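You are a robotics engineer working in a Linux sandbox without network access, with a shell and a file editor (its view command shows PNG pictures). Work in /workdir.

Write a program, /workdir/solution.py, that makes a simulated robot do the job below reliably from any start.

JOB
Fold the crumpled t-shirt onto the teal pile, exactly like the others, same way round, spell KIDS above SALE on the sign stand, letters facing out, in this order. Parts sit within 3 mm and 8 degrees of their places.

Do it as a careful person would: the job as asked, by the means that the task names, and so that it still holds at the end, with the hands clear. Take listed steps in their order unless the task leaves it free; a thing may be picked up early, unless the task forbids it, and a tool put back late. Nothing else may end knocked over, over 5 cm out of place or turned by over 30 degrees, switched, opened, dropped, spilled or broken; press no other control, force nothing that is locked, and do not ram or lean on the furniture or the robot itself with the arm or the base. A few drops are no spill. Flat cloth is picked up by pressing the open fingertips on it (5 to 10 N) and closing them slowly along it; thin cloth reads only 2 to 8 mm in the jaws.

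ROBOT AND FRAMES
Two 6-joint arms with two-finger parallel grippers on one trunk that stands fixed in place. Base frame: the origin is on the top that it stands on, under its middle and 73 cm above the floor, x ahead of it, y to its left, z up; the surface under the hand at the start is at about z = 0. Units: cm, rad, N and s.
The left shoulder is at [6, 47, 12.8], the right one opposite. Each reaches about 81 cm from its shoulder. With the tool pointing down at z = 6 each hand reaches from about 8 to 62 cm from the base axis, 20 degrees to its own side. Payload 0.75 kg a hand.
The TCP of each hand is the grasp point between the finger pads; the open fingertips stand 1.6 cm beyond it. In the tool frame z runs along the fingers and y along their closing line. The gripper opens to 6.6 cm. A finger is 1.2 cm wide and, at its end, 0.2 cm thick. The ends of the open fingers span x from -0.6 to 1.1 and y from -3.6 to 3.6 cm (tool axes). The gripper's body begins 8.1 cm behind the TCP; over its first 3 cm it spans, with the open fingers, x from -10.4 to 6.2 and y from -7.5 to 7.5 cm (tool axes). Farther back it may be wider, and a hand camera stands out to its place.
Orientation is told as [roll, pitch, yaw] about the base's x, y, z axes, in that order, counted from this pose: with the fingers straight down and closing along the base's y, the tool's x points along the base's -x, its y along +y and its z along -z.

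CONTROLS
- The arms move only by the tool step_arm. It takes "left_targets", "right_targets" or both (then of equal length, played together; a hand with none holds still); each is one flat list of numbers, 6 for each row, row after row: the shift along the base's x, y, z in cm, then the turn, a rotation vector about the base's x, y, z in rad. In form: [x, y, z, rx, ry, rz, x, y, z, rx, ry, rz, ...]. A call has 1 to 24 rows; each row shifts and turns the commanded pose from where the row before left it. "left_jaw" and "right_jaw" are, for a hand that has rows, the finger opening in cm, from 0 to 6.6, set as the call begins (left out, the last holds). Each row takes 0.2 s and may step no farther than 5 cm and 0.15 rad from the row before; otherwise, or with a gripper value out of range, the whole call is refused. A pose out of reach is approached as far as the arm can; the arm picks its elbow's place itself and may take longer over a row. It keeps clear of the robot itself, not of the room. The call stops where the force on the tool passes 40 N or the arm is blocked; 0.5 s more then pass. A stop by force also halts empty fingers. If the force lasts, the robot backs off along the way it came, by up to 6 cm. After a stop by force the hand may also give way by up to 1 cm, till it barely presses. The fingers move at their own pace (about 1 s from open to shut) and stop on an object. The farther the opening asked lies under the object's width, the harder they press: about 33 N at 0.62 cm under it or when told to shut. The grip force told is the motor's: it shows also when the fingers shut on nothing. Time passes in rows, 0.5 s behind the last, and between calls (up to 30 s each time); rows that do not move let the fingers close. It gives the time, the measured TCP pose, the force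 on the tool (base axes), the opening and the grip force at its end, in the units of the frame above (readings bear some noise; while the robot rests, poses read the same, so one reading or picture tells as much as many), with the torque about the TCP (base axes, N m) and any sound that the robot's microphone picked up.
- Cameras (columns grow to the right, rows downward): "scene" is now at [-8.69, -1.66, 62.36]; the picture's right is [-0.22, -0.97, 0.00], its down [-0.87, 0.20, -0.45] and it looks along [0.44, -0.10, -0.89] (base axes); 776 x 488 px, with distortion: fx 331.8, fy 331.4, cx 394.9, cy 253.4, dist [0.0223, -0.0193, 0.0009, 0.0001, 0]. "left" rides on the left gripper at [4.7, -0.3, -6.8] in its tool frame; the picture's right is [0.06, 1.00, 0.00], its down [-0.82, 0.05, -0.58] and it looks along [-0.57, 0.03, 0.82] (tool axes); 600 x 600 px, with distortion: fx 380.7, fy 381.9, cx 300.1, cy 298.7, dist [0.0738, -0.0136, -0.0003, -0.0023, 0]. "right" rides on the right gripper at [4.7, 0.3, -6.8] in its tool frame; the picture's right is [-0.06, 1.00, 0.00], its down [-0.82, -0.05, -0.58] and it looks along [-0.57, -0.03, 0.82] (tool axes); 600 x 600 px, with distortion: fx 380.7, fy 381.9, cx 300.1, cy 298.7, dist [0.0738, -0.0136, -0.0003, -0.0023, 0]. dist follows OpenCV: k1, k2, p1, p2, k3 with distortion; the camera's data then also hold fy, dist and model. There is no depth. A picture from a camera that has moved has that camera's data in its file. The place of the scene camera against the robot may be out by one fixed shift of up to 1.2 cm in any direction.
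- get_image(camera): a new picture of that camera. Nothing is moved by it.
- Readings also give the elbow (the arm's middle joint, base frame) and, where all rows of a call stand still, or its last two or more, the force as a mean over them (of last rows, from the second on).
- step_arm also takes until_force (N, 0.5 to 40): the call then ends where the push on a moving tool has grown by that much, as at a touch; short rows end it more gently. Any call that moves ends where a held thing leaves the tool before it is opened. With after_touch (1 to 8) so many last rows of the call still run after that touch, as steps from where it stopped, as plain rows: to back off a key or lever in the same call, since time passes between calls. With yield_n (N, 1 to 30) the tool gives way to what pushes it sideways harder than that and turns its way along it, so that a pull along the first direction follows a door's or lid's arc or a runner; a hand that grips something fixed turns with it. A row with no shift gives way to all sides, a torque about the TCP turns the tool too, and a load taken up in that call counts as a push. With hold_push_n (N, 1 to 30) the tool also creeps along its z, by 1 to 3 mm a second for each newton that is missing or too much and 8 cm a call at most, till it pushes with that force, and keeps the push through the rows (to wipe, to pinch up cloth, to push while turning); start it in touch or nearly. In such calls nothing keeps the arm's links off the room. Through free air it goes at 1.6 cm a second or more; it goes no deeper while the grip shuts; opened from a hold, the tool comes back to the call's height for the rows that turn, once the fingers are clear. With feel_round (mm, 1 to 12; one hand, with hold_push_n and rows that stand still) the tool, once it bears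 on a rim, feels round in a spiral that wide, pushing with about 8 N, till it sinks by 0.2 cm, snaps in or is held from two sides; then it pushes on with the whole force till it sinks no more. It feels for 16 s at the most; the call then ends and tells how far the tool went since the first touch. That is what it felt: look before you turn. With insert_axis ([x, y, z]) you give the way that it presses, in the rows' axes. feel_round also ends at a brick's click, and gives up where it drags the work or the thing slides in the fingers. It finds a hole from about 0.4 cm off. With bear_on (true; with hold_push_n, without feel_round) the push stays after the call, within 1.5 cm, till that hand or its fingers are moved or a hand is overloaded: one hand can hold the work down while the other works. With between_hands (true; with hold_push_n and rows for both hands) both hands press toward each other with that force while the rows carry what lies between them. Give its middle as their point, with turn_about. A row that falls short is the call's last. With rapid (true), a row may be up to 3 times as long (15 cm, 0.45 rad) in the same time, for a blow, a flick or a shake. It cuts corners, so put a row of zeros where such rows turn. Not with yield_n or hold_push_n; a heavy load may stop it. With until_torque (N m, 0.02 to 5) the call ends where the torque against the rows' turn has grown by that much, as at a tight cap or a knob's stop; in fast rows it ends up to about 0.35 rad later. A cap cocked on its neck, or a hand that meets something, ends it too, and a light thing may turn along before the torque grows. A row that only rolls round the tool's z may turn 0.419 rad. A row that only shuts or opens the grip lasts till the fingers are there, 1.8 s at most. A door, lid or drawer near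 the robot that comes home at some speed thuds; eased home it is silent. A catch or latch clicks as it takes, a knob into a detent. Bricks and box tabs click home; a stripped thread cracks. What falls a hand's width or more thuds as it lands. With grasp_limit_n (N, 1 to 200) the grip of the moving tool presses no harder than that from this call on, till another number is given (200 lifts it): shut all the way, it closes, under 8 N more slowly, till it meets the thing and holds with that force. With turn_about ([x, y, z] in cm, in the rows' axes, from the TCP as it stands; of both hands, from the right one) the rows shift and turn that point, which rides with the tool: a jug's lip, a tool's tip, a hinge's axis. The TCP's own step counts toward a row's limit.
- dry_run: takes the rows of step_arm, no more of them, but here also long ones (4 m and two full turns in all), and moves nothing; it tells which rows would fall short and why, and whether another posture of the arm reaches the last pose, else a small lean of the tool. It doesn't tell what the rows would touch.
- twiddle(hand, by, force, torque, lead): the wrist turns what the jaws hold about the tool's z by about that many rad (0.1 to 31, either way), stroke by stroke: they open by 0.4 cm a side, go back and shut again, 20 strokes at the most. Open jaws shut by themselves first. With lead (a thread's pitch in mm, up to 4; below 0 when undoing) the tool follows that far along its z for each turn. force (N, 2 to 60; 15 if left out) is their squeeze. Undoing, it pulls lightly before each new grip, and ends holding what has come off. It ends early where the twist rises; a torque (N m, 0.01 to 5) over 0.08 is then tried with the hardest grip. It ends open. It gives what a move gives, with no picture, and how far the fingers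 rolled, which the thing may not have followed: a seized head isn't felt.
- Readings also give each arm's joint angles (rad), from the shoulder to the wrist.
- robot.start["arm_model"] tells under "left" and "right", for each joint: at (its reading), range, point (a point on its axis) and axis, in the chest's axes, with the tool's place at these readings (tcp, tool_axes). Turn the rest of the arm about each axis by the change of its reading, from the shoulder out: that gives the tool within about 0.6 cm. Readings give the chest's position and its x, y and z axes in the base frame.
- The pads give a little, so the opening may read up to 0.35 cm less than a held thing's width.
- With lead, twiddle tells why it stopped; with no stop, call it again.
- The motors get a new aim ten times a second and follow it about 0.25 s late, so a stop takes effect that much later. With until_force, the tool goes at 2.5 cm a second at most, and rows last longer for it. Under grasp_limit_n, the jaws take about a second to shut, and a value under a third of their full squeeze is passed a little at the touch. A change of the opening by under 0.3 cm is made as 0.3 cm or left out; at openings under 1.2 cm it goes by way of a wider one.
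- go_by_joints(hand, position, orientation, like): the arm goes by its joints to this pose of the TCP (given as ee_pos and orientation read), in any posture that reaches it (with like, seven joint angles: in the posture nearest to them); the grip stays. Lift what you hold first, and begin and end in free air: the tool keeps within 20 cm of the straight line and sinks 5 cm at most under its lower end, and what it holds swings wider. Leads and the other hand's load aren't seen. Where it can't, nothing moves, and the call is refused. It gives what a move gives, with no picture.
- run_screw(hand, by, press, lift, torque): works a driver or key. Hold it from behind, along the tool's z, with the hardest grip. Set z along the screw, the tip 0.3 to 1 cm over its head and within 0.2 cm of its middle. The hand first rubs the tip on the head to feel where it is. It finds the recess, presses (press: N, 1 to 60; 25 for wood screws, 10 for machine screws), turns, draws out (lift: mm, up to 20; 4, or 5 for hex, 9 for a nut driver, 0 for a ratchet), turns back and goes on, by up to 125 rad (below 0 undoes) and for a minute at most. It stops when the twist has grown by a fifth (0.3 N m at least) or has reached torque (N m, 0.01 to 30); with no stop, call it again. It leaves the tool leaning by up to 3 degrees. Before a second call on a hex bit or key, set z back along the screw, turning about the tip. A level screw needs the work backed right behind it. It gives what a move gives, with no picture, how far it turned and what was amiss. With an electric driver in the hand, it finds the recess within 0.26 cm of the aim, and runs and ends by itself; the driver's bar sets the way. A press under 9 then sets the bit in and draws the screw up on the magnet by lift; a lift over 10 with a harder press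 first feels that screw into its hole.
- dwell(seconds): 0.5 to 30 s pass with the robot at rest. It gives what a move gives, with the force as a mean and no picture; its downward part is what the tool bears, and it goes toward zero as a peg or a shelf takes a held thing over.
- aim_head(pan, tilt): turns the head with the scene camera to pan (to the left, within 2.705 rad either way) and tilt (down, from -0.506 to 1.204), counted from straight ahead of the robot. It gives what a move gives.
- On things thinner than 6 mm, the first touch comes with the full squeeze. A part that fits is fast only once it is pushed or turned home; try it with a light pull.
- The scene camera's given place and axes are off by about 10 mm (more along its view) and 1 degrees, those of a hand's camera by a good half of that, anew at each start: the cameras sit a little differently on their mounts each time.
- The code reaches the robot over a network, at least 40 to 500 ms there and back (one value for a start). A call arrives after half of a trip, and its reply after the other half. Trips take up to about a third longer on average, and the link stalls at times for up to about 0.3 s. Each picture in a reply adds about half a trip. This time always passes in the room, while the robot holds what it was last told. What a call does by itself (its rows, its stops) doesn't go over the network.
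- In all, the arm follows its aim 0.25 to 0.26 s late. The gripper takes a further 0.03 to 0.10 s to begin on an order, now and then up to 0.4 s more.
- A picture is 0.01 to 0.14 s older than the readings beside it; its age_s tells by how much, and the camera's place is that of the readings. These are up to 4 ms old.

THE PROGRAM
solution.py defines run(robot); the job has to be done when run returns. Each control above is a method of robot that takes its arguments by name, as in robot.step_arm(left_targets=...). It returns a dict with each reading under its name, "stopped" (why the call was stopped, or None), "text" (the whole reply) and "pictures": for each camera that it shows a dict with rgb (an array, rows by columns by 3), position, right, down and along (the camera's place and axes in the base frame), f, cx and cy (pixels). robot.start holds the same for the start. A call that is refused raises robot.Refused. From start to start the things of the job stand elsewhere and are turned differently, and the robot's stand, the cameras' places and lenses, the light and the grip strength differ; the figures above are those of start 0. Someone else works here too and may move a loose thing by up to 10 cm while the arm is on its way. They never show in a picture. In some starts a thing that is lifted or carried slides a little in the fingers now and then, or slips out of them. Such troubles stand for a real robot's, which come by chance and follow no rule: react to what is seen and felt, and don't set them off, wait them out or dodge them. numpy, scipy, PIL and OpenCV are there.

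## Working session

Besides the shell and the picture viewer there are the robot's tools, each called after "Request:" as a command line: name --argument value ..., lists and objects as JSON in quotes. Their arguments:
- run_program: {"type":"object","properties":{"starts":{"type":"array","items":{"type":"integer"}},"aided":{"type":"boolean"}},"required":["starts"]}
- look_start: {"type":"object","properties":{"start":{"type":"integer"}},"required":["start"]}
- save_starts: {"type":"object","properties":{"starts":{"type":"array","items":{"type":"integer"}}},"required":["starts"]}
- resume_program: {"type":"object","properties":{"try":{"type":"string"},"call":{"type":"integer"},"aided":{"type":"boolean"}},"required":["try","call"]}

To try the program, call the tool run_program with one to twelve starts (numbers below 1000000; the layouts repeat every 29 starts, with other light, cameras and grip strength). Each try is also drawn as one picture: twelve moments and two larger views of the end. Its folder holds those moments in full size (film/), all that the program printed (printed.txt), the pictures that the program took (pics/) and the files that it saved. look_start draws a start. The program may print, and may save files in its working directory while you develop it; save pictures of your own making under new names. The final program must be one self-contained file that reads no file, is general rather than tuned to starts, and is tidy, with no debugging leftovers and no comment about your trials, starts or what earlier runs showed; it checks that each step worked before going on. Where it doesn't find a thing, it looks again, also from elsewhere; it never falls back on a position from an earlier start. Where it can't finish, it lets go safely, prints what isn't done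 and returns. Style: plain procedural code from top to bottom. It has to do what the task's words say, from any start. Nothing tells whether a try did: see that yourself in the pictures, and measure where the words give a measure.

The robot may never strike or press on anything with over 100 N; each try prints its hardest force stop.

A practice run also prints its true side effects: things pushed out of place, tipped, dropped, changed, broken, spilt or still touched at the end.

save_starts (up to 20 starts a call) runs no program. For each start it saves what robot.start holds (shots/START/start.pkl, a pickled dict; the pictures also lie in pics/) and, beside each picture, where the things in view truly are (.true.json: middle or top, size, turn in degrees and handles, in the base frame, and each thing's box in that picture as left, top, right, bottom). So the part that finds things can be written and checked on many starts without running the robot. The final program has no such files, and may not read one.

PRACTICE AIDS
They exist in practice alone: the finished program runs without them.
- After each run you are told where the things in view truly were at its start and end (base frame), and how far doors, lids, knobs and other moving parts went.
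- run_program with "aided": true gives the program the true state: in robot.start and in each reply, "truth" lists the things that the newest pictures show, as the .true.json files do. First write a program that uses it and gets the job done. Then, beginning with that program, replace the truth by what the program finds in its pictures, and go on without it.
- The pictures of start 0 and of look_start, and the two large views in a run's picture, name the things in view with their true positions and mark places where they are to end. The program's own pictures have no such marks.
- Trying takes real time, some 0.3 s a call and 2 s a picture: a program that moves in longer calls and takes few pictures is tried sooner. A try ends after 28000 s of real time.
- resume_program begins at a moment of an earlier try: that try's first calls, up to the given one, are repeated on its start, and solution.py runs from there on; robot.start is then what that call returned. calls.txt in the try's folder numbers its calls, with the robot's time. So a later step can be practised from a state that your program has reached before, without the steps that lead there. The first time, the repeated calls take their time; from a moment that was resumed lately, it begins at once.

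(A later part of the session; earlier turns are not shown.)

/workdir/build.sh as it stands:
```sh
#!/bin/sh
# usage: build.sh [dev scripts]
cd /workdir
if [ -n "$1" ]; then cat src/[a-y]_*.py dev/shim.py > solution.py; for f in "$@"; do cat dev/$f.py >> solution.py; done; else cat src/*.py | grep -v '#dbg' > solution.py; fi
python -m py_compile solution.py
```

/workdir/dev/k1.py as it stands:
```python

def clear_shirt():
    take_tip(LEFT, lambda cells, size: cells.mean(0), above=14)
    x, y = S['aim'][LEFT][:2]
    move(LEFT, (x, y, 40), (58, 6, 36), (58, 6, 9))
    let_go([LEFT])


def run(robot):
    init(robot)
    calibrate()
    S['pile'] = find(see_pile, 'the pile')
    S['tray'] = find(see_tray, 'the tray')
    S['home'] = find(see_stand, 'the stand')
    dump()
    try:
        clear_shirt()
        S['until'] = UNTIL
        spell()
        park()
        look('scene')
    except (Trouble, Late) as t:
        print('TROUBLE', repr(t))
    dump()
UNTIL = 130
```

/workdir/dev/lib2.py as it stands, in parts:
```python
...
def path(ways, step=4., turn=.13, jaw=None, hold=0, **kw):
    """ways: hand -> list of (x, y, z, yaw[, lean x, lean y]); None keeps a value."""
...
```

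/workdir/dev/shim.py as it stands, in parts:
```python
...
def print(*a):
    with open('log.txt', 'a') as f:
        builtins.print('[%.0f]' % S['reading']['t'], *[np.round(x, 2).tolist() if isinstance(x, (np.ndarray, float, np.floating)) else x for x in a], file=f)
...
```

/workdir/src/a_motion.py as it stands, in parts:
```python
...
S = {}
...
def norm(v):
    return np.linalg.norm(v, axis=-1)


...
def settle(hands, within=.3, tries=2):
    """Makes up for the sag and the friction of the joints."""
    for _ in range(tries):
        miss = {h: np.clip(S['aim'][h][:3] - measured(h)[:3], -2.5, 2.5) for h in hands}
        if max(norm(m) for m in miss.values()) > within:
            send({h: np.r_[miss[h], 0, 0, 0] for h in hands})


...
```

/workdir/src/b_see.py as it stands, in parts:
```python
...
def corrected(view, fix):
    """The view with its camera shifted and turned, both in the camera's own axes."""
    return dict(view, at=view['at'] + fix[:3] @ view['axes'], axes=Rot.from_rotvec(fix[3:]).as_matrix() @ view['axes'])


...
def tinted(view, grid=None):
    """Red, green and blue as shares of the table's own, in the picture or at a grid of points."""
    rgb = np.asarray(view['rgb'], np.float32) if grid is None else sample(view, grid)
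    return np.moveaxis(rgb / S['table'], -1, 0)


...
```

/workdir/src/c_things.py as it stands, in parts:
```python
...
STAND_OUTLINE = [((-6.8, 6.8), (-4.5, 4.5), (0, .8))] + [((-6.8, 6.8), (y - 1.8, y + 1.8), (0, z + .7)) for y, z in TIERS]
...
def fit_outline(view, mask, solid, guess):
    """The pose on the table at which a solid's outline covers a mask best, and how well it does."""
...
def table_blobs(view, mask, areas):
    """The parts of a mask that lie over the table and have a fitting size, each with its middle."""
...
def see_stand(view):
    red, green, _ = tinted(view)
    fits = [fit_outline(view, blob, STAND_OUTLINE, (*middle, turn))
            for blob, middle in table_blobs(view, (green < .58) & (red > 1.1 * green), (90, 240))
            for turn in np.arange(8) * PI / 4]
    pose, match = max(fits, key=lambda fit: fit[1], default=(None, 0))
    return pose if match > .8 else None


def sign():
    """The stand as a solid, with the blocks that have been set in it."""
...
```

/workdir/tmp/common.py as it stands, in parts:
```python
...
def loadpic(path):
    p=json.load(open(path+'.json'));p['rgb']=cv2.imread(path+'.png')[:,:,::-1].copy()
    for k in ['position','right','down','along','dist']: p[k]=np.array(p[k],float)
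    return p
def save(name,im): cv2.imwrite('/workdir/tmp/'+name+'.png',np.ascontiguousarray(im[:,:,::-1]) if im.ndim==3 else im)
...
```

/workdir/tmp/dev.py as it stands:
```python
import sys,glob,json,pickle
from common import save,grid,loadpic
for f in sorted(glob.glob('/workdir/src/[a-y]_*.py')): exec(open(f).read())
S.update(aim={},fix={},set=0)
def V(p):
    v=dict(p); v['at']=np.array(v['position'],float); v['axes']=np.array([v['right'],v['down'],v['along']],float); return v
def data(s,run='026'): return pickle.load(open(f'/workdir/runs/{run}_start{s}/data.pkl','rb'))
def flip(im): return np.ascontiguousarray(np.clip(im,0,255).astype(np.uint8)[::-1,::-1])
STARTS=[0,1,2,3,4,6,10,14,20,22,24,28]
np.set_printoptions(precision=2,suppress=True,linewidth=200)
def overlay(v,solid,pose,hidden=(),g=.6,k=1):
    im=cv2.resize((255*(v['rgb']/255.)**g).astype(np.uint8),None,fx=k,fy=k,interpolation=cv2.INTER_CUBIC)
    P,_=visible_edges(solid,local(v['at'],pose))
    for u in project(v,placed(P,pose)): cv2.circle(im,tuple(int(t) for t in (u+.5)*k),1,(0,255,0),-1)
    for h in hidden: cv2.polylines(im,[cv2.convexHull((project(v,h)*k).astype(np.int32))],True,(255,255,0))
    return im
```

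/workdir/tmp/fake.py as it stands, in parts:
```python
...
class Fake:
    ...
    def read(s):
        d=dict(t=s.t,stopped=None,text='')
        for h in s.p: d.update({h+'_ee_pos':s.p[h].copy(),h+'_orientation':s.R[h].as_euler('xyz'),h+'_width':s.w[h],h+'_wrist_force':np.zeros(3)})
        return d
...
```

View /workdir/tmp/m.png

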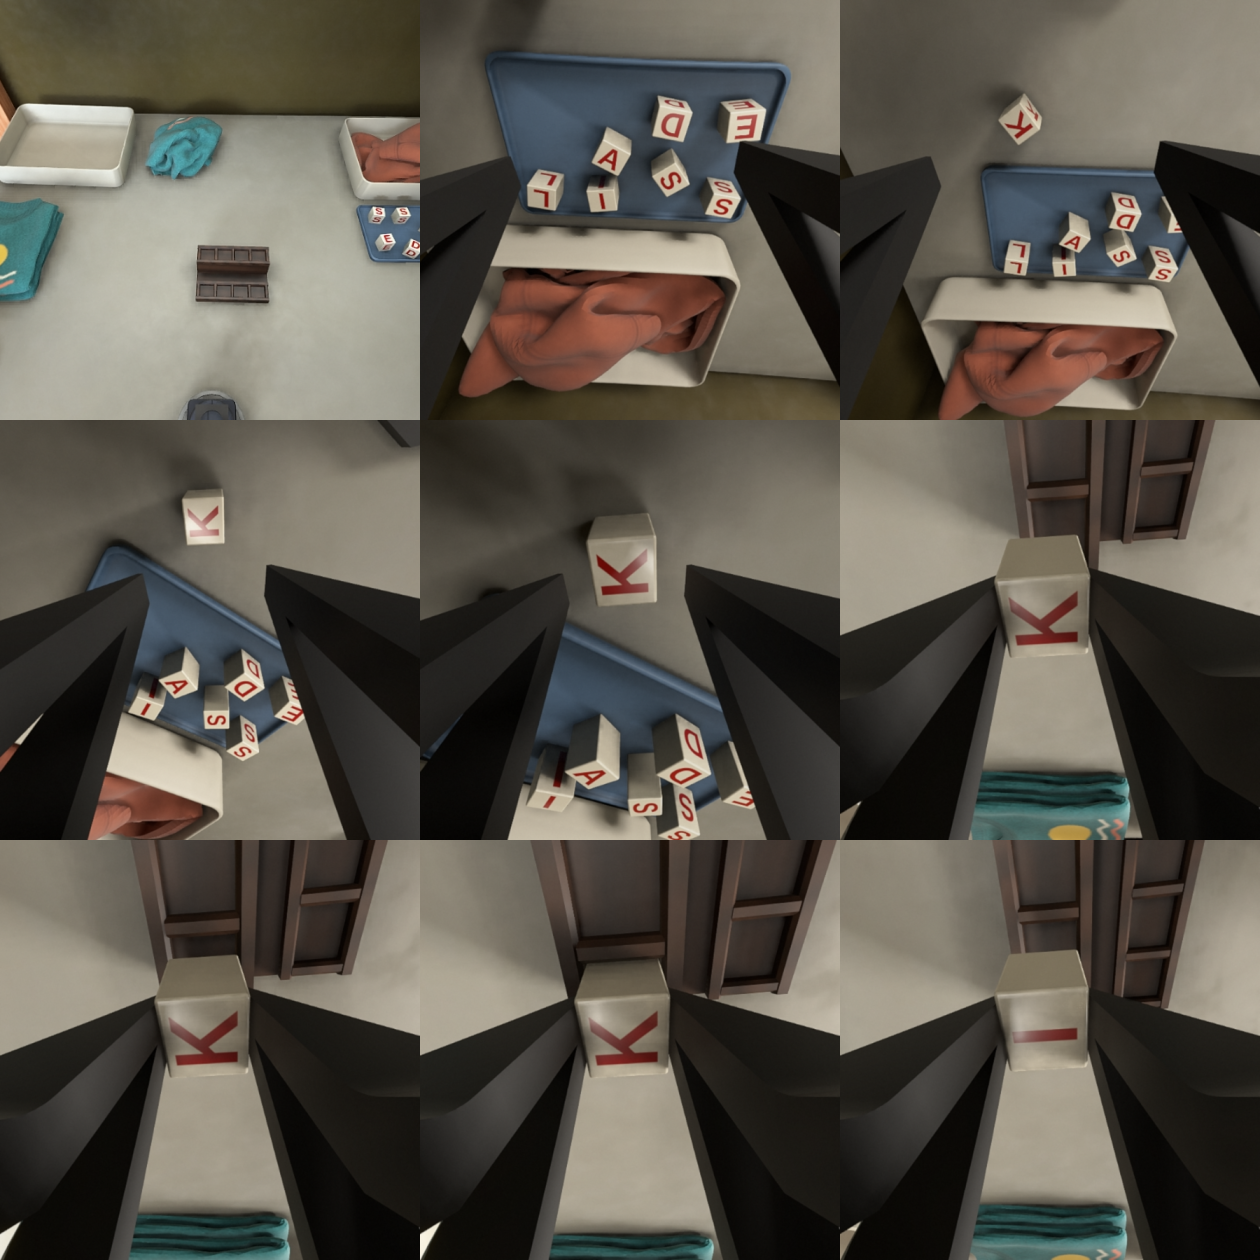

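```bash
cd /workdir/tmp && cat t3.py | head -20; sed -n '76,92p' ../runs/056_start28/calls.txt | cut -c1-220; python - <<'E'
from dev import *
import dev,json
from common import loadpic
S.update(pickle.load(open('/workdir/runs/056_start4/S.pkl','rb')))
p=loadpic('/workdir/runs/056_start4/pics/063_scene.png') if True else None
v=corrected(V(p),S['fix']['scene'])
r,g,b=tinted(v)
print(np.round(g[270:365:6,380:400:4],2).T, np.round((r/g)[270:365:6,380:400:4],2).T)
m=(g<.58)&(r>1.1*g)
save('m',cv2.resize(np.hstack([v['rgb'][250:380,340:490],np.uint8(255*np.dstack([m,g<.58,r>1.1*g]))[250:380,340:490]]),None,fx=3,fy=3,interpolation=0))
E
```

```text
from dev import *
import os
def pic(run,s,n):
    d=f'/workdir/runs/{run}_start{s}'
    P=pickle.load(open(d+'/S.pkl','rb')); S['table']=P['table']; S['pile']=P['pile']
    f=[f for f in glob.glob(d+'/pics/*scene.png') if int(f.split('/')[-1].split('_')[0])==n][0]
    v=corrected(V(loadpic(f[:-4])),P['fix']['scene'])
    globals()['VIEW']=v
    import dev; dev.look=lambda c: v
    return v
def print_pose(v,near,z):
    grid = level_grid((near[0]-13,near[0]+11), (near[1]-11,near[1]+11), z, .1)
    red, green, blue = tinted(v, grid)
    cloth = teal(red, green, blue)
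    bright = green > 1.25 * np.median(green[cloth])
    suns = blobs(bright & (blue < .75 * green), 900)
    if not suns: return None
    sun = grid[suns[0], :2].mean(0)
    inside=binary_fill_holes(cv2.morphologyEx(np.uint8(cloth), cv2.MORPH_CLOSE, np.ones((15, 15))))
    waves = blobs(bright & inside & (blue > .85 * green) & (red > .7 * green) & (norm(grid[..., :2] - sun) < 8.5), 300)
76 93.9 s step_arm
77 97.0 s step_arm
78 97.8 s step_arm
79 97.8 s get_image
80 99.4 s step_arm
81 100.1 s step_arm
82 100.9 s step_arm
83 101.7 s step_arm
84 101.7 s get_image
85 102.8 s step_arm
86 103.5 s step_arm
87 104.3 s step_arm
88 105.1 s step_arm
89 105.1 s get_image
90 106.3 s step_arm
91 107.0 s step_arm
92 107.8 s step_armTraceback (most recent call last):
  File "<stdin>", line 5, in <module>
  File "/workdir/tmp/common.py", line 19, in loadpic
    p=json.load(open(path+'.json'));p['rgb']=cv2.imread(path+'.png')[:,:,::-1].copy()
                ~~~~^^^^^^^^^^^^^^
FileNotFoundError: [Errno 2] No such file or directory: '/workdir/runs/056_start4/pics/063_scene.png.json'
```

View /workdir/tmp/m.png

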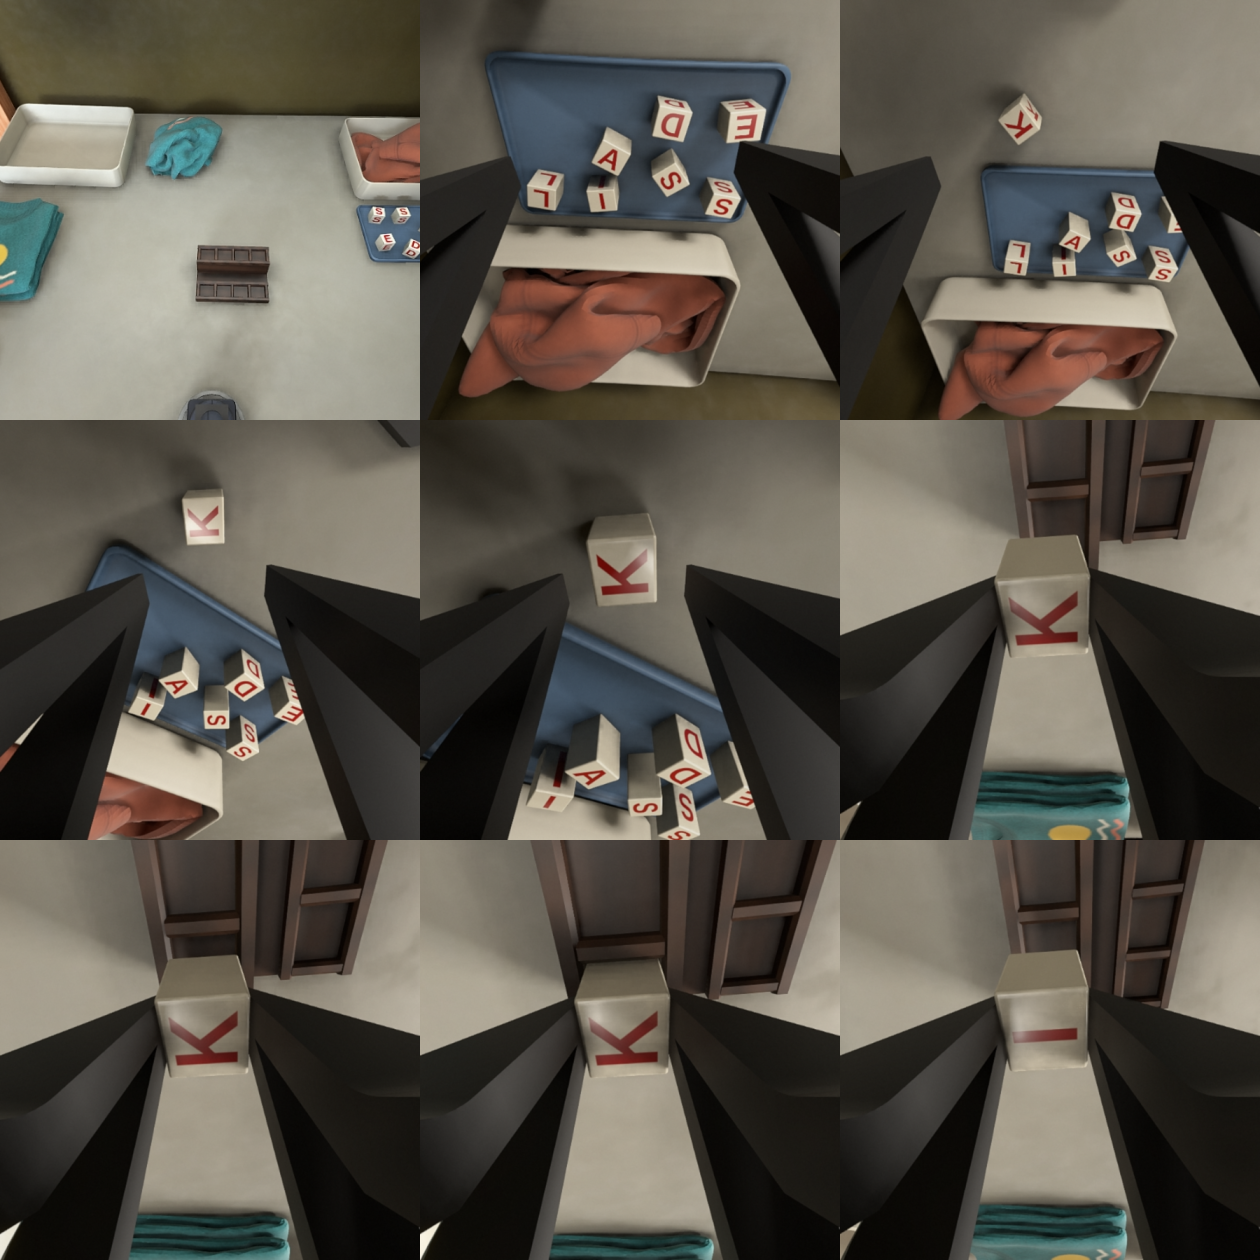

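```bash
cd /workdir/tmp && cat >> dev.py <<'E'
def rpic(run,s,n):
    d=f'/workdir/runs/{run}_start{s}'
    S.update(pickle.load(open(d+'/S.pkl','rb')))
    f=glob.glob(d+f'/pics/{n:03d}_*.png')[0]
    return corrected(V(loadpic(f[:-4])),S['fix'][f[:-4].split('_')[-1]])
E
python - <<'E'
from dev import *
v=rpic('056',4,63)
r,g,b=tinted(v)
print(np.round(g[288:350:5,400],2), np.round((r/g)[288:350:5,400],2))
m=(g<.58)&(r>1.1*g)
save('m',cv2.resize(np.hstack([v['rgb'][270:370,350:470],np.uint8(255*np.dstack([m,g<.58,r>1.1*g]))[270:370,350:470]]),None,fx=3,fy=3,interpolation=0))
E
```

```text
[0.5  0.51 0.56 0.7  0.27 0.26 0.21 0.39 0.68 0.55 0.61 0.59 0.25] [1.11 1.08 1.1  1.12 1.4  1.36 1.24 1.13 1.12 1.04 1.07 1.08 1.27]
```

View /workdir/tmp/m.png

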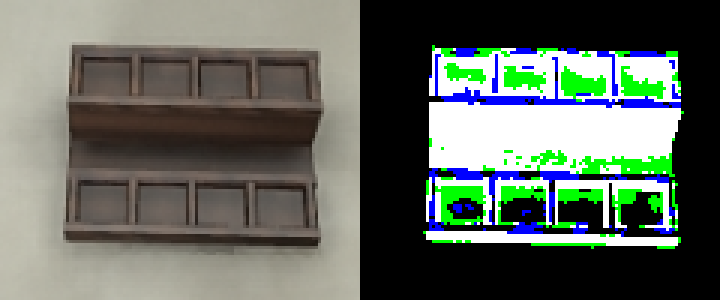

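```bash
cd /workdir && python - <<'E'
s=open('src/c_things.py').read()
s=s.replace('''    red, green, _ = tinted(view)
    fits = [fit_outline(view, blob, STAND_OUTLINE, (*middle, turn))
            for blob, middle in table_blobs(view, (green < .58) & (red > 1.1 * green), (90, 240))''','''    red, green, _ = (cv2.blur(shade, (3, 3)) for shade in tinted(view))
    table = cv2.morphologyEx(np.minimum(green, 1.3), cv2.MORPH_CLOSE, np.ones((111, 111)))
    fits = [fit_outline(view, blob, STAND_OUTLINE, (*middle, turn))
            for blob, middle in table_blobs(view, (green < .64 * table) & (red > green + .025), (90, 240))''')
s=s.replace('''    return pose if match > .8 else None


def sign''','''    S['match'] = match #dbg
    return pose if match > .8 else None


def sign''')
open('src/c_things.py','w').write(s)
E
cd tmp && cat > s1.py <<'E'
from dev import *
import os
for d in sorted(glob.glob('/workdir/runs/053_*')+glob.glob('/workdir/runs/056_*')+glob.glob('/workdir/runs/029_*')):
    if not os.path.exists(d+'/S.pkl'): continue
    run,s=d.split('/')[-1].split('_start')
    ns=[int(f.split('/')[-1][:3]) for f in sorted(glob.glob(d+'/pics/???_scene.png'))]
    left=[int(f.split('/')[-1][:3]) for f in sorted(glob.glob(d+'/pics/*left.png'))]
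    pick=[[n for n in ns if n>14][0]]+[n for n in ns if n>left[-1]][:1]
    out=''
    for n in pick:
        p=see_stand(rpic(run,s,n)); out+=f" | {n} {S['match']:.2f} {p if p is None else p[[0,1,3]]}"
    print(run,s,out)
E
python s1.py
```

```text
029 0  | 18 0.93 [35.03 29.55 -0.31] | 62 0.94 [10.03 26.98  1.5 ]
029 1  | 18 0.63 None | 44 0.97 [ 9.15 26.79  1.58]
029 10  | 18 0.97 [35.52 30.33  1.78] | 44 0.94 [ 8.99 26.99  1.59]
029 12  | 18 0.91 [36.54 28.88 -0.13] | 47 0.95 [ 7.3  25.44  1.68]
029 14  | 18 0.90 [33.6  31.17  1.51] | 44 0.91 [ 9.12 26.98  1.53]
029 17  | 18 0.97 [38.23 32.13  1.57] | 38 0.96 [ 9.31 27.46  1.53]
029 20  | 18 0.96 [32.97 26.63  1.57] | 51 0.94 [ 9.56 27.45  1.5 ]
029 24  | 18 0.97 [35.07 21.19  3.05] | 50 0.96 [ 7.55 26.5   1.68]
029 28  | 18 0.95 [34.56 19.02  0.53] | 44 0.95 [10.45 26.78  1.51]
029 3  | 18 0.94 [37.02 25.41  1.62] | 50 0.91 [11.6  27.14  1.56]
029 5  | 18 0.96 [37.17 30.87  1.47] | 40 0.96 [ 8.35 27.04  1.67]
029 7  | 18 0.95 [32.55 18.45  2.56] | 44 0.94 [ 9.89 27.48  1.49]
053 30  | 18 0.95 [38.39 27.17  1.54] | 43 0.96 [ 9.05 27.16  1.57]
053 33  | 18 0.93 [35.91 16.96 -2.62] | 45 0.96 [ 7.92 26.25  1.57]
053 35  | 18 0.93 [34.16 22.72  0.05] | 41 0.95 [ 9.49 27.01  1.6 ]
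053 38  | 18 0.97 [33.29 25.15  1.94] | 44 0.96 [10.11 26.87  1.54]
053 40  | 18 0.95 [38.01 27.5  -1.51] | 44 0.94 [ 9.44 26.14  1.54]
053 42  | 18 0.93 [34.38 23.09  0.8 ] | 46 0.93 [ 8.64 26.51  1.57]
053 45  | 18 0.93 [33.15 20.36  3.01] | 43 0.92 [ 9.53 26.71  1.54]
053 47  | 18 0.94 [35.84 16.68 -3.08] | 46 0.92 [10.62 27.39  1.55]
053 49  | 18 0.96 [32.69 26.89  1.56] | 45 0.95 [ 9.43 27.4   1.5 ]
053 51  | 18 0.90 [34.09 31.67  1.5 ] | 44 0.97 [ 7.76 26.89  1.55]
053 55  | 18 0.93 [34.29 17.43  1.07] | 87 0.93 [10.56 27.16  1.44]
056 28  | 18 0.95 [34.64 18.95  0.53] | 58 0.96 [26.78 -3.89  1.56]
056 3  | 18 0.94 [37.02 25.4   1.62] | 58 0.92 [28.13 -2.85  1.66]
056 4  | 18 0.96 [35.99 17.15 -2.61] | 63 0.97 [25.42 -3.56  1.55]
```

```bash
cd /workdir/tmp && python - <<'E'
from dev import *
v=rpic('029',1,18)
red, green, _ = (cv2.blur(shade, (3, 3)) for shade in tinted(v))
table = cv2.morphologyEx(np.minimum(green, 1.3), cv2.MORPH_CLOSE, np.ones((111, 111)))
m=(green < .64 * table) & (red > green + .025)
save('m',cv2.resize(np.hstack([v['rgb'][170:320,170:340],np.uint8(255*np.dstack([m,green < .64 * table,red > green + .025]))[170:320,170:340]]),None,fx=2,fy=2,interpolation=0))
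print((red-green)[225:275:4,240],green[225:275:4,240])
E
```

```text
[0.08 0.07 0.08 0.14 0.14 0.15 0.1  0.05 0.07 0.09 0.07 0.07 0.1 ] [0.38 0.23 0.27 0.4  0.35 0.37 0.25 0.24 0.25 0.69 0.21 0.29 0.33]
```

View /workdir/tmp/m.png

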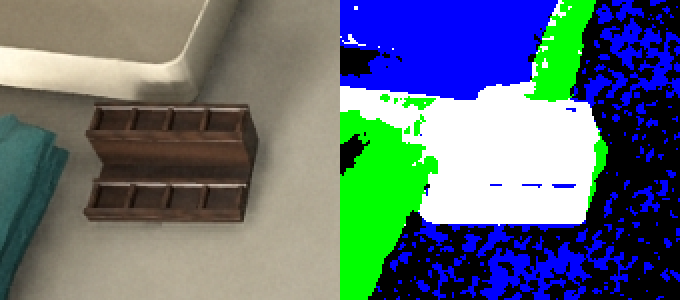

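```bash
cd /workdir && python - <<'E'
s=open('src/c_things.py').read()
s=s.replace('''    fits = [fit_outline(view, blob, STAND_OUTLINE, (*middle, turn))
            for blob, middle in table_blobs(view, (green < .64 * table) & (red > green + .025), (90, 240))''','''    plain, shiny = (green < .58) & (red > 1.1 * green), (green < .64 * table) & (red > green + .025)
    fits = [fit_outline(view, blob, STAND_OUTLINE, (*middle, turn))
            for mask in (plain, shiny) for blob, middle in table_blobs(view, mask, (90, 240))''')
open('src/c_things.py','w').write(s)
s=open('src/a_motion.py').read()
s=s.replace('''        if max(norm(m) for m in miss.values()) > within:
''','''        if within < .1: print('  miss', *miss.values()) #dbg
        if max(norm(m) for m in miss.values()) > within:
''')
open('src/a_motion.py','w').write(s)
E
sed -i 's/^UNTIL = 130/UNTIL = 480/' dev/k1.py && ./build.sh k1
```

```text
(no output)
```

Request:
run_program --starts '[4,28,2,15,20,36,44,55]' --aided true

```text
start 4: the program ran to its end; ended at 392 s after 278 calls; force stops 0; side effects: none; picture: runs/057_start4/film.png
truly, at the start (base frame, cm): teal t-shirt middle [32.8, -9.9, 3.0], its own corners (two of the hem, then the upper outer ends) [[32.0, -2.8, 0.2], [32.6, -8.3, 0.1], [22.6, -13.5, 0.1], [40.3, -3.9, 0.1]], the middle of its top edge [30.1, -18.6, 0.4], 20% lying open; sign stand middle [35.6, 16.6, 2.7], turned 31.0 degrees; letter block middle [39.9, -40.4, 2.0], turned -87.0 degrees; letter block middle [33.1, -45.6, 2.0], turned -87.0 degrees; letter block middle [39.9, -50.8, 2.0], turned -99.0 degrees; letter block middle [33.1, -35.2, 2.0], turned -83.0 degrees; letter block middle [24.9, -48.5, 1.5], turned 22.0 degrees;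 letter block middle [37.1, -45.5, 2.0], turned -132.0 degrees; letter block middle [31.6, -40.3, 2.0], turned -120.0 degrees; letter block middle [39.9, -35.2, 2.0], turned -99.0 degrees; folded teal t-shirt middle [32.0, 41.8, 3.1], turned -89.0 degrees; folded teal t-shirt middle [32.3, 41.4, 1.0], turned -90.0 degrees; letter tray middle [36.5, -43.0, 0.6], turned -90.0 degrees; sorting tub middle [59.9, 34.8, 3.0], turned -92.0 degrees; orange shorts middle [56.7, -47.9, 3.6], its own corners (two of the hem, then the upper outer ends) [[61.5, -51.9, 0.5], [59.5, -40.9, 0.5], [61.8, -39.2, 3.0], [65.8, -52.2, 0.9]], the middle of its top edge [57.5, -39.4, 4.9], 19% lying open; sorting tub middle [56.5, -47.0, 3.0], turned -90.0 degrees
truly, at the end (base frame, cm): teal t-shirt middle [58.5, 7.4, 3.5], its own corners (two of the hem, then the upper outer ends) [[53.6, 11.1, 0.5], [57.8, 9.9, 3.5], [56.2, 3.5, 0.1], [54.1, 11.4, 0.1]], the middle of its top edge [62.0, -0.4, 0.2], 15% lying open; sign stand middle [25.5, -3.9, 2.7], turned -90.0 degrees; letter block middle [28.2, -8.7, 6.1], turned -90.0 degrees; letter block middle [22.6, -2.2, 2.3], turned -91.0 degrees; letter block middle [22.6, -5.5, 2.3], turned -90.0 degrees; letter block middle [22.6, -8.7, 2.3], turned -90.0 degrees; letter block middle [28.2, 0.8, 6.1], turned -90.0 degrees; letter block middle [28.2, -2.4, 6.1], turned -90.0 degrees; letter block middle [28.2, -5.5, 6.1], turned -91.0 degrees; letter block middle [22.6, 0.9, 2.3], turned -91.0 degrees; folded teal t-shirt middle [32.0, 41.8, 3.1], turned -89.0 degrees; folded teal t-shirt middle [32.3, 41.4, 1.0], turned -90.0 degrees; letter tray middle [36.1, -43.0, 0.6], turned -89.0 degrees; orange shorts middle [56.7, -47.9,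 3.6], its own corners (two of the hem, then the upper outer ends) [[61.5, -51.9, 0.5], [59.5, -40.9, 0.5], [61.8, -39.2, 3.0], [65.8, -52.2, 0.9]], the middle of its top edge [57.5, -39.4, 4.9], 19% lying open; sorting tub middle [56.5, -47.0, 3.0], turned -90.0 degrees

start 28: the program ran to its end; ended at 349 s after 370 calls; force stops 0; side effects: none; picture: runs/057_start28/film.png
truly, at the start (base frame, cm): teal t-shirt middle [30.2, -8.1, 3.0], its own corners (two of the hem, then the upper outer ends) [[31.0, -15.2, 0.2], [30.4, -9.7, 0.1], [40.4, -4.5, 0.1], [22.7, -14.1, 0.1]], the middle of its top edge [32.9, 0.6, 0.4], 20% lying open; sign stand middle [33.4, 18.8, 2.7], turned -150.0 degrees; letter block middle [37.6, -39.9, 2.0], turned 37.0 degrees; letter block middle [35.9, -44.8, 2.0], turned 63.0 degrees; letter block middle [39.9, -50.8, 2.0], turned -99.0 degrees; letter block middle [33.1, -35.2, 2.0], turned -83.0 degrees; letter block middle [24.8, -49.8, 1.5], turned -142.0 degrees; letter block middle [39.9, -45.6, 2.0], turned -83.0 degrees; letter block middle [33.1, -40.4, 2.0], turned -99.0 degrees; letter block middle [39.9, -35.2, 2.0], turned -99.0 degrees; folded teal t-shirt middle [33.2, 40.6, 3.1], turned -92.0 degrees; folded teal t-shirt middle [33.4, 39.9, 1.0], turned -93.0 degrees; sorting tub middle [60.1, 34.8, 3.0], turned -94.0 degrees; letter tray middle [36.5, -43.0, 0.6], turned -90.0 degrees; orange shorts middle [56.7, -47.9, 3.6], its own corners (two of the hem, then the upper outer ends) [[61.5, -51.9, 0.5], [59.5, -40.9, 0.5], [61.8, -39.2, 3.0], [65.8, -52.2, 0.9]], the middle of its top edge [57.5, -39.4, 4.9], 19% lying open; sorting tub middle [56.5, -47.0, 3.0], turned -90.0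 degrees
truly, at the end (base frame, cm): teal t-shirt middle [55.7, 4.9, 3.6], its own corners (two of the hem, then the upper outer ends) [[62.0, -0.8, 0.1], [58.3, 1.8, 3.4], [60.8, 8.5, 0.1], [48.2, -1.4, 0.1]], the middle of its top edge [55.6, 12.9, 0.4], 17% lying open; sign stand middle [25.6, -4.8, 2.7], turned -90.0 degrees; letter block middle [22.9, -0.1, 2.3], turned -90.0 degrees; letter block middle [22.8, -3.1, 2.3], turned -90.0 degrees; letter block middle [22.8, -6.5, 2.3], turned -91.0 degrees; letter block middle [22.8, -9.6, 2.3], turned -90.0 degrees; letter block middle [28.3, 0.0, 6.1], turned -90.0 degrees; letter block middle [28.3, -3.2, 6.1], turned -90.0 degrees; letter block middle [28.3, -6.4, 6.1], turned -89.0 degrees; letter block middle [28.3, -9.6, 6.1], turned -89.0 degrees; folded teal t-shirt middle [33.2, 40.6, 3.1], turned -92.0 degrees; folded teal t-shirt middle [33.4, 39.9, 1.0], turned -93.0 degrees; letter tray middle [36.5, -43.0, 0.6], turned -90.0 degrees; orange shorts middle [56.7, -47.9, 3.6], its own corners (two of the hem, then the upper outer ends) [[61.5, -51.9, 0.5], [59.5, -40.9, 0.5], [61.8, -39.2, 3.0], [65.8, -52.2, 0.9]], the middle of its top edge [57.5, -39.4, 4.9], 19% lying open; sorting tub middle [56.5, -47.0, 3.0], turned -90.0 degrees

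start 2: the program ran to its end; ended at 400 s after 284 calls; force stops 0; side effects: sign sale is still touched; picture: runs/057_start2/film.png
truly, at the start (base frame, cm): teal t-shirt middle [32.8, -4.9, 3.0], its own corners (two of the hem, then the upper outer ends) [[32.0, 2.2, 0.2], [32.6, -3.3, 0.1], [22.6, -8.5, 0.1], [40.3, 1.1, 0.1]], the middle of its top edge [30.1, -13.6, 0.4], 20% lying open; sign stand middle [36.2, 26.0, 2.7], turned -88.0 degrees; letter block middle [38.3, -35.1, 2.0], turned -72.0 degrees; letter block middle [33.1, -40.6, 2.0], turned -87.0 degrees; letter block middle [39.9, -45.8, 2.0], turned -99.0 degrees; letter block middle [33.1, -30.2, 2.0], turned -83.0 degrees; letter block middle [25.9, -41.1, 1.5], turned -35.0 degrees; letter block middle [37.7, -39.8, 2.0], turned 96.0 degrees; letter block middle [33.1, -35.4, 2.0], turned -99.0 degrees; letter block middle [39.9, -30.2, 2.0], turned -99.0 degrees; letter tray middle [36.5, -38.0, 0.6], turned -90.0 degrees; orange shorts middle [56.7, -42.9, 3.6], its own corners (two of the hem, then the upper outer ends) [[61.5, -46.9, 0.5], [59.5, -35.9, 0.5], [61.8, -34.2, 3.0], [65.8, -47.2, 0.9]], the middle of its top edge [57.5, -34.4, 4.9], 19% lying open; sorting tub middle [56.5, -42.0, 3.0], turned -90.0 degrees
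truly, at the end (base frame, cm): teal t-shirt middle [58.8, 7.0, 3.8], its own corners (two of the hem, then the upper outer ends) [[55.7, 10.0, 0.6], [59.8, 10.4, 4.0], [58.8, 4.9, 0.1], [58.4, 11.0, 0.1]], the middle of its top edge [61.7, -1.4, 0.1], 15% lying open; sign stand middle [24.8, -4.7, 2.7], turned -89.0 degrees; letter block middle [27.7, -9.5, 6.1], turned -90.0 degrees; letter block middle [22.1, -3.2, 2.3], turned -89.0 degrees; letter block middle [22.1, -6.3, 2.3], turned -89.0 degrees; letter block middle [21.9, -9.6, 3.0], turned -89.0 degrees; letter block middle [27.7, -6.3, 6.1], turned -89.0 degrees; letter block middle [22.0, 0.0, 2.3], turned -90.0 degrees; folded teal t-shirt middle [32.3, 46.3, 3.1], turned -89.0 degrees; letter tray middle [36.5, -38.0, 0.6], turned -90.0 degrees; folded teal t-shirt middle [32.5, 45.9, 1.0], turned -90.0 degrees

start 15: the program ran to its end; ended at 128 s after 116 calls; force stops 0; side effects: sign kids is still touched; picture: runs/057_start15/film.png
truly, at the start (base frame, cm): teal t-shirt middle [32.8, -4.9, 3.0], its own corners (two of the hem, then the upper outer ends) [[32.0, 2.2, 0.2], [32.6, -3.3, 0.1], [22.6, -8.5, 0.1], [40.3, 1.1, 0.1]], the middle of its top edge [30.1, -13.6, 0.4], 20% lying open; sign stand middle [34.7, 24.8, 2.7], turned -9.0 degrees; letter block middle [41.2, -34.6, 2.0], turned -32.0 degrees; letter block middle [33.1, -40.6, 2.0], turned -87.0 degrees; letter block middle [39.9, -45.8, 2.0], turned -99.0 degrees; letter block middle [33.1, -30.2, 2.0], turned -83.0 degrees; letter block middle [25.4, -36.2, 1.5], turned -174.0 degrees; letter block middle [40.7, -39.2, 2.0], turned -110.0 degrees; letter block middle [33.1, -35.4, 2.0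], turned -99.0 degrees; letter block middle [39.9, -30.2, 2.0], turned -99.0 degrees; letter tray middle [36.5, -38.0, 0.6], turned -90.0 degrees; orange shorts middle [56.7, -42.9, 3.6], its own corners (two of the hem, then the upper outer ends) [[61.5, -46.9, 0.5], [59.5, -35.9, 0.5], [61.8, -34.2, 3.0], [65.8, -47.2, 0.9]], the middle of its top edge [57.5, -34.4, 4.9], 19% lying open; sorting tub middle [56.5, -42.0, 3.0], turned -90.0 degrees; sorting tub middle [58.2, 32.0, 3.0], turned -96.0 degrees
truly, at the end (base frame, cm): teal t-shirt middle [58.5, 6.4, 3.6], its own corners (two of the hem, then the upper outer ends) [[55.4, 11.2, 0.2], [57.6, 8.1, 3.1], [57.5, 4.9, 0.1], [61.3, 11.9, 0.1]], the middle of its top edge [59.4, -0.1, 0.4], 16% lying open; sign stand middle [25.9, -2.8, 2.7], turned -88.0 degrees; letter block middle [39.9, -45.8, 2.0], turned -99.0 degrees; letter block middle [33.1, -30.2, 2.0], turned -83.0 degrees; letter block middle [28.5, 2.0, 6.7], turned -88.0 degrees; letter block middle [33.1, -35.4, 2.0], turned -99.0 degrees; letter block middle [39.9, -30.2, 2.0], turned -99.0 degrees; folded teal t-shirt middle [31.6, 46.6, 3.1], turned -88.0 degrees; folded teal t-shirt middle [32.1, 46.2, 1.0], turned -89.0 degrees; letter tray middle [36.5, -38.0, 0.6], turned -90.0 degrees; sorting tub middle [58.2, 32.0, 3.0], turned -96.0 degrees

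start 20: the program ran to its end; ended at 150 s after 125 calls; force stops 0; side effects: sign kids is still touched; picture: runs/057_start20/film.png
truly, at the start (base frame, cm): teal t-shirt middle [27.8, -4.9, 3.0], its own corners (two of the hem, then the upper outer ends) [[27.0, 2.2, 0.2], [27.6, -3.3, 0.1], [17.6, -8.5, 0.1], [35.3, 1.1, 0.1]], the middle of its top edge [25.1, -13.6, 0.4], 20% lying open; sign stand middle [32.5, 26.5, 2.7], turned -90.0 degrees; letter block middle [34.9, -35.4, 2.0], turned -87.0 degrees; letter block middle [28.1, -40.6, 2.0], turned -87.0 degrees; letter block middle [34.9, -45.8, 2.0], turned -99.0 degrees; letter block middle [28.1, -30.2, 2.0], turned -83.0 degrees; letter block middle [20.2, -36.5, 1.5], turned 123.0 degrees; letter block middle [34.9, -40.6, 2.0], turned -83.0 degrees; letter block middle [28.1, -35.4, 2.0], turned -99.0 degrees; letter block middle [34.9, -30.2, 2.0], turned -99.0 degrees; letter tray middle [31.5, -38.0, 0.6], turned -90.0 degrees; orange shorts middle [51.7, -42.9, 3.6], its own corners (two of the hem, then the upper outer ends) [[56.5, -46.9, 0.5], [54.5, -35.9, 0.5], [56.8, -34.2, 3.0], [60.8, -47.2, 0.9]], the middle of its top edge [52.5, -34.4, 4.9], 19% lying open; sorting tub middle [51.5, -42.0, 3.0], turned -90.0 degrees
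truly, at the end (base frame, cm): teal t-shirt middle [59.1, 6.2, 3.5], its own corners (two of the hem, then the upper outer ends) [[57.3, 9.8, 0.1], [60.5, 9.5, 3.4], [57.9, 3.3, 0.1], [62.1, 11.2, 0.1]], the middle of its top edge [59.6, -1.2, 0.1], 16% lying open; sign stand middle [25.9, -3.3, 2.7], turned -93.0 degrees; letter block middle [28.1, -40.6, 2.0], turned -87.0 degrees; letter block middle [28.1, -30.2, 2.0], turned -83.0 degrees; letter block middle [28.9, 1.4, 6.1], turned -92.0 degrees; letter block middle [28.8, -1.8, 7.4], turned -93.0 degrees; letter block middle [28.1, -35.4, 2.0], turned -99.0 degrees; letter block middle [34.9, -30.2, 2.0], turned -99.0 degrees; folded teal t-shirt middle [29.2, 47.0, 3.1], turned -89.0 degrees; folded teal t-shirt middle [29.5, 46.5, 1.0], turned -90.0 degrees; letter tray middle [31.5, -38.0, 0.6], turned -90.0 degrees; sorting tub middle [55.4, 37.7, 3.0], turned -89.0 degrees

start 36: the program ran to its end; ended at 287 s after 281 calls; force stops 0; side effects: sign sale is still touched; picture: runs/057_start36/film.png
truly, at the start (base frame, cm): teal t-shirt middle [30.2, -8.1, 3.0], its own corners (two of the hem, then the upper outer ends) [[31.0, -15.2, 0.2], [30.4, -9.7, 0.1], [40.4, -4.5, 0.1], [22.7, -14.1, 0.1]], the middle of its top edge [32.9, 0.6, 0.4], 20% lying open; sign stand middle [31.8, 18.2, 2.7], turned -34.0 degrees; letter block middle [37.7, -41.7, 2.0], turned 80.0 degrees; letter block middle [33.1, -45.6, 2.0], turned -87.0 degrees; letter block middle [39.9, -50.8, 2.0], turned -99.0 degrees; letter block middle [33.1, -35.2, 2.0], turned -83.0 degrees; letter block middle [25.7, -50.7, 1.5], turned -174.0 degrees; letter block middle [39.9, -45.6, 2.0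], turned -83.0 degrees; letter block middle [33.1, -40.4, 2.0], turned -99.0 degrees; letter block middle [39.9, -35.2, 2.0], turned -99.0 degrees; folded teal t-shirt middle [32.3, 42.5, 3.1], turned -89.0 degrees; letter tray middle [36.5, -43.0, 0.6], turned -90.0 degrees; folded teal t-shirt middle [32.5, 42.1, 1.0], turned -90.0 degrees; orange shorts middle [56.7, -47.9, 3.6], its own corners (two of the hem, then the upper outer ends) [[61.5, -51.9, 0.5], [59.5, -40.9, 0.5], [61.8, -39.2, 3.0], [65.8, -52.2, 0.9]], the middle of its top edge [57.5, -39.4, 4.9], 19% lying open; sorting tub middle [56.5, -47.0, 3.0], turned -90.0 degrees; sorting tub middle [60.3, 36.1, 3.0], turned -95.0 degrees
truly, at the end (base frame, cm): teal t-shirt middle [56.2, 5.9, 3.8], its own corners (two of the hem, then the upper outer ends) [[61.8, -0.7, 0.2], [57.2, 2.0, 1.9], [61.6, 8.0, 0.1], [46.5, 3.5, 0.1]], the middle of its top edge [56.6, 14.4, 0.2], 16% lying open; sign stand middle [25.8, -3.5, 2.7], turned -94.0 degrees; letter block middle [28.3, -8.4, 6.1], turned -94.0 degrees; letter block middle [23.1, -1.3, 2.6], turned -94.0 degrees; letter block middle [23.0, -4.1, 3.6], turned -91.0 degrees; letter block middle [33.1, -35.2, 2.0], turned -83.0 degrees; letter block middle [28.9, 1.1, 6.1], turned -94.0 degrees; letter block middle [28.6, -2.1, 6.1], turned -94.0 degrees; letter block middle [28.5, -5.4, 6.4], turned -94.0 degrees; letter block middle [23.4, 1.5, 2.3], turned -94.0 degrees; folded teal t-shirt middle [32.3, 42.5, 3.1], turned -89.0 degrees; folded teal t-shirt middle [32.5, 42.1, 1.0], turned -90.0 degrees; letter tray middle [36.5, -43.0, 0.6], turned -90.0 degrees

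start 44: the program ran to its end; ended at 414 s after 290 calls; force stops 0; side effects: none; picture: runs/057_start44/film.png
truly, at the start (base frame, cm): teal t-shirt middle [32.8, -4.9, 3.0], its own corners (two of the hem, then the upper outer ends) [[32.0, 2.2, 0.2], [32.6, -3.3, 0.1], [22.6, -8.5, 0.1], [40.3, 1.1, 0.1]], the middle of its top edge [30.1, -13.6, 0.4], 20% lying open; sign stand middle [34.7, 24.8, 2.7], turned -9.0 degrees; letter block middle [41.2, -34.6, 2.0], turned -32.0 degrees; letter block middle [33.1, -40.6, 2.0], turned -87.0 degrees; letter block middle [39.9, -45.8, 2.0], turned -99.0 degrees; letter block middle [33.1, -30.2, 2.0], turned -83.0 degrees; letter block middle [25.4, -36.2, 1.5], turned -174.0 degrees; letter block middle [40.7, -39.2, 2.0], turned -110.0 degrees; letter block middle [33.1, -35.4, 2.0], turned -99.0 degrees; letter block middle [39.9, -30.2, 2.0], turned -99.0 degrees; letter tray middle [36.5, -38.0, 0.6], turned -90.0 degrees; orange shorts middle [56.7, -42.9, 3.6], its own corners (two of the hem, then the upper outer ends) [[61.5, -46.9, 0.5], [59.5, -35.9, 0.5], [61.8, -34.2, 3.0], [65.8, -47.2, 0.9]], the middle of its top edge [57.5, -34.4, 4.9], 19% lying open; sorting tub middle [56.5, -42.0, 3.0], turned -90.0 degrees
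truly, at the end (base frame, cm): teal t-shirt middle [59.4, 6.6, 3.5], its own corners (two of the hem, then the upper outer ends) [[57.9, 10.4, 0.1], [60.8, 9.5, 3.4], [58.0, 2.2, 0.1], [61.9, 11.9, 0.1]], the middle of its top edge [61.7, 0.0, 0.6], 17% lying open; sign stand middle [25.8, -3.7, 2.7], turned -88.0 degrees; letter block middle [41.2, -34.6, 2.0], turned -32.0 degrees; letter block middle [33.1, -40.6, 2.0], turned -87.0 degrees; letter block middle [39.9, -45.8, 2.0], turned -99.0 degrees; letter block middle [33.1, -30.2, 2.0], turned -83.0 degrees; letter block middle [28.4, 1.1, 6.1], turned -88.0 degrees; letter block middle [28.6, -2.0, 6.1], turned -88.0 degrees; letter block middle [28.6, -5.3, 6.1], turned -89.0 degrees; letter block middle [28.7, -8.5, 6.1], turned -88.0 degrees; letter tray middle [36.5, -38.0, 0.6], turned -90.0 degrees; folded teal t-shirt middle [31.6, 46.6, 3.1], turned -88.0 degrees; folded teal t-shirt middle [32.1, 46.2, 1.0], turned -89.0 degrees

start 55: the program ran to its end; ended at 161 s after 133 calls; force stops 0; side effects: sign kids is still touched; picture: runs/057_start55/film.png
truly, at the start (base frame, cm): teal t-shirt middle [32.8, -9.9, 3.0], its own corners (two of the hem, then the upper outer ends) [[32.0, -2.8, 0.2], [32.6, -8.3, 0.1], [22.6, -13.5, 0.1], [40.3, -3.9, 0.1]], the middle of its top edge [30.1, -18.6, 0.4], 20% lying open; sign stand middle [33.2, 17.3, 2.7], turned -117.0 degrees; letter block middle [39.9, -40.4, 2.0], turned -87.0 degrees; letter block middle [31.8, -46.5, 2.0], turned -101.0 degrees; letter block middle [39.9, -50.8, 2.0], turned -99.0 degrees; letter block middle [33.1, -35.2, 2.0], turned -83.0 degrees; letter block middle [25.7, -51.0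, 1.5], turned -146.0 degrees; letter block middle [39.9, -45.6, 2.0], turned -83.0 degrees; letter block middle [32.1, -41.3, 2.0], turned 122.0 degrees; letter block middle [39.9, -35.2, 2.0], turned -99.0 degrees; folded teal t-shirt middle [31.2, 39.7, 3.1], turned -93.0 degrees; folded teal t-shirt middle [31.4, 38.9, 1.0], turned -95.0 degrees; sorting tub middle [60.8, 36.2, 3.0], turned -84.0 degrees; letter tray middle [36.5, -43.0, 0.6], turned -90.0 degrees; orange shorts middle [56.7, -47.9, 3.6], its own corners (two of the hem, then the upper outer ends) [[61.5, -51.9, 0.5], [59.5, -40.9, 0.5], [61.8, -39.2, 3.0], [65.8, -52.2, 0.9]], the middle of its top edge [57.5, -39.4, 4.9], 19% lying open; sorting tub middle [56.5, -47.0, 3.0], turned -90.0 degrees
truly, at the end (base frame, cm): teal t-shirt middle [57.6, 6.5, 3.8], its own corners (two of the hem, then the upper outer ends) [[54.0, 10.0, 0.5], [61.1, 9.3, 4.4], [56.6, 4.3, 0.1], [54.0, 11.5, 0.1]], the middle of its top edge [60.6, -1.9, 0.2], 14% lying open; sign stand middle [26.1, -3.5, 2.7], turned -92.0 degrees; letter block middle [33.1, -35.2, 2.0], turned -83.0 degrees; letter block middle [29.1, 1.4, 6.2], turned -92.0 degrees; letter block middle [29.2, -1.3, 7.3], turned -90.0 degrees; folded teal t-shirt middle [31.2, 39.7, 3.1], turned -93.0 degrees; folded teal t-shirt middle [31.4, 38.9, 1.0], turned -95.0 degrees; letter tray middle [36.5, -43.0, 0.6], turned -90.0 degrees
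```

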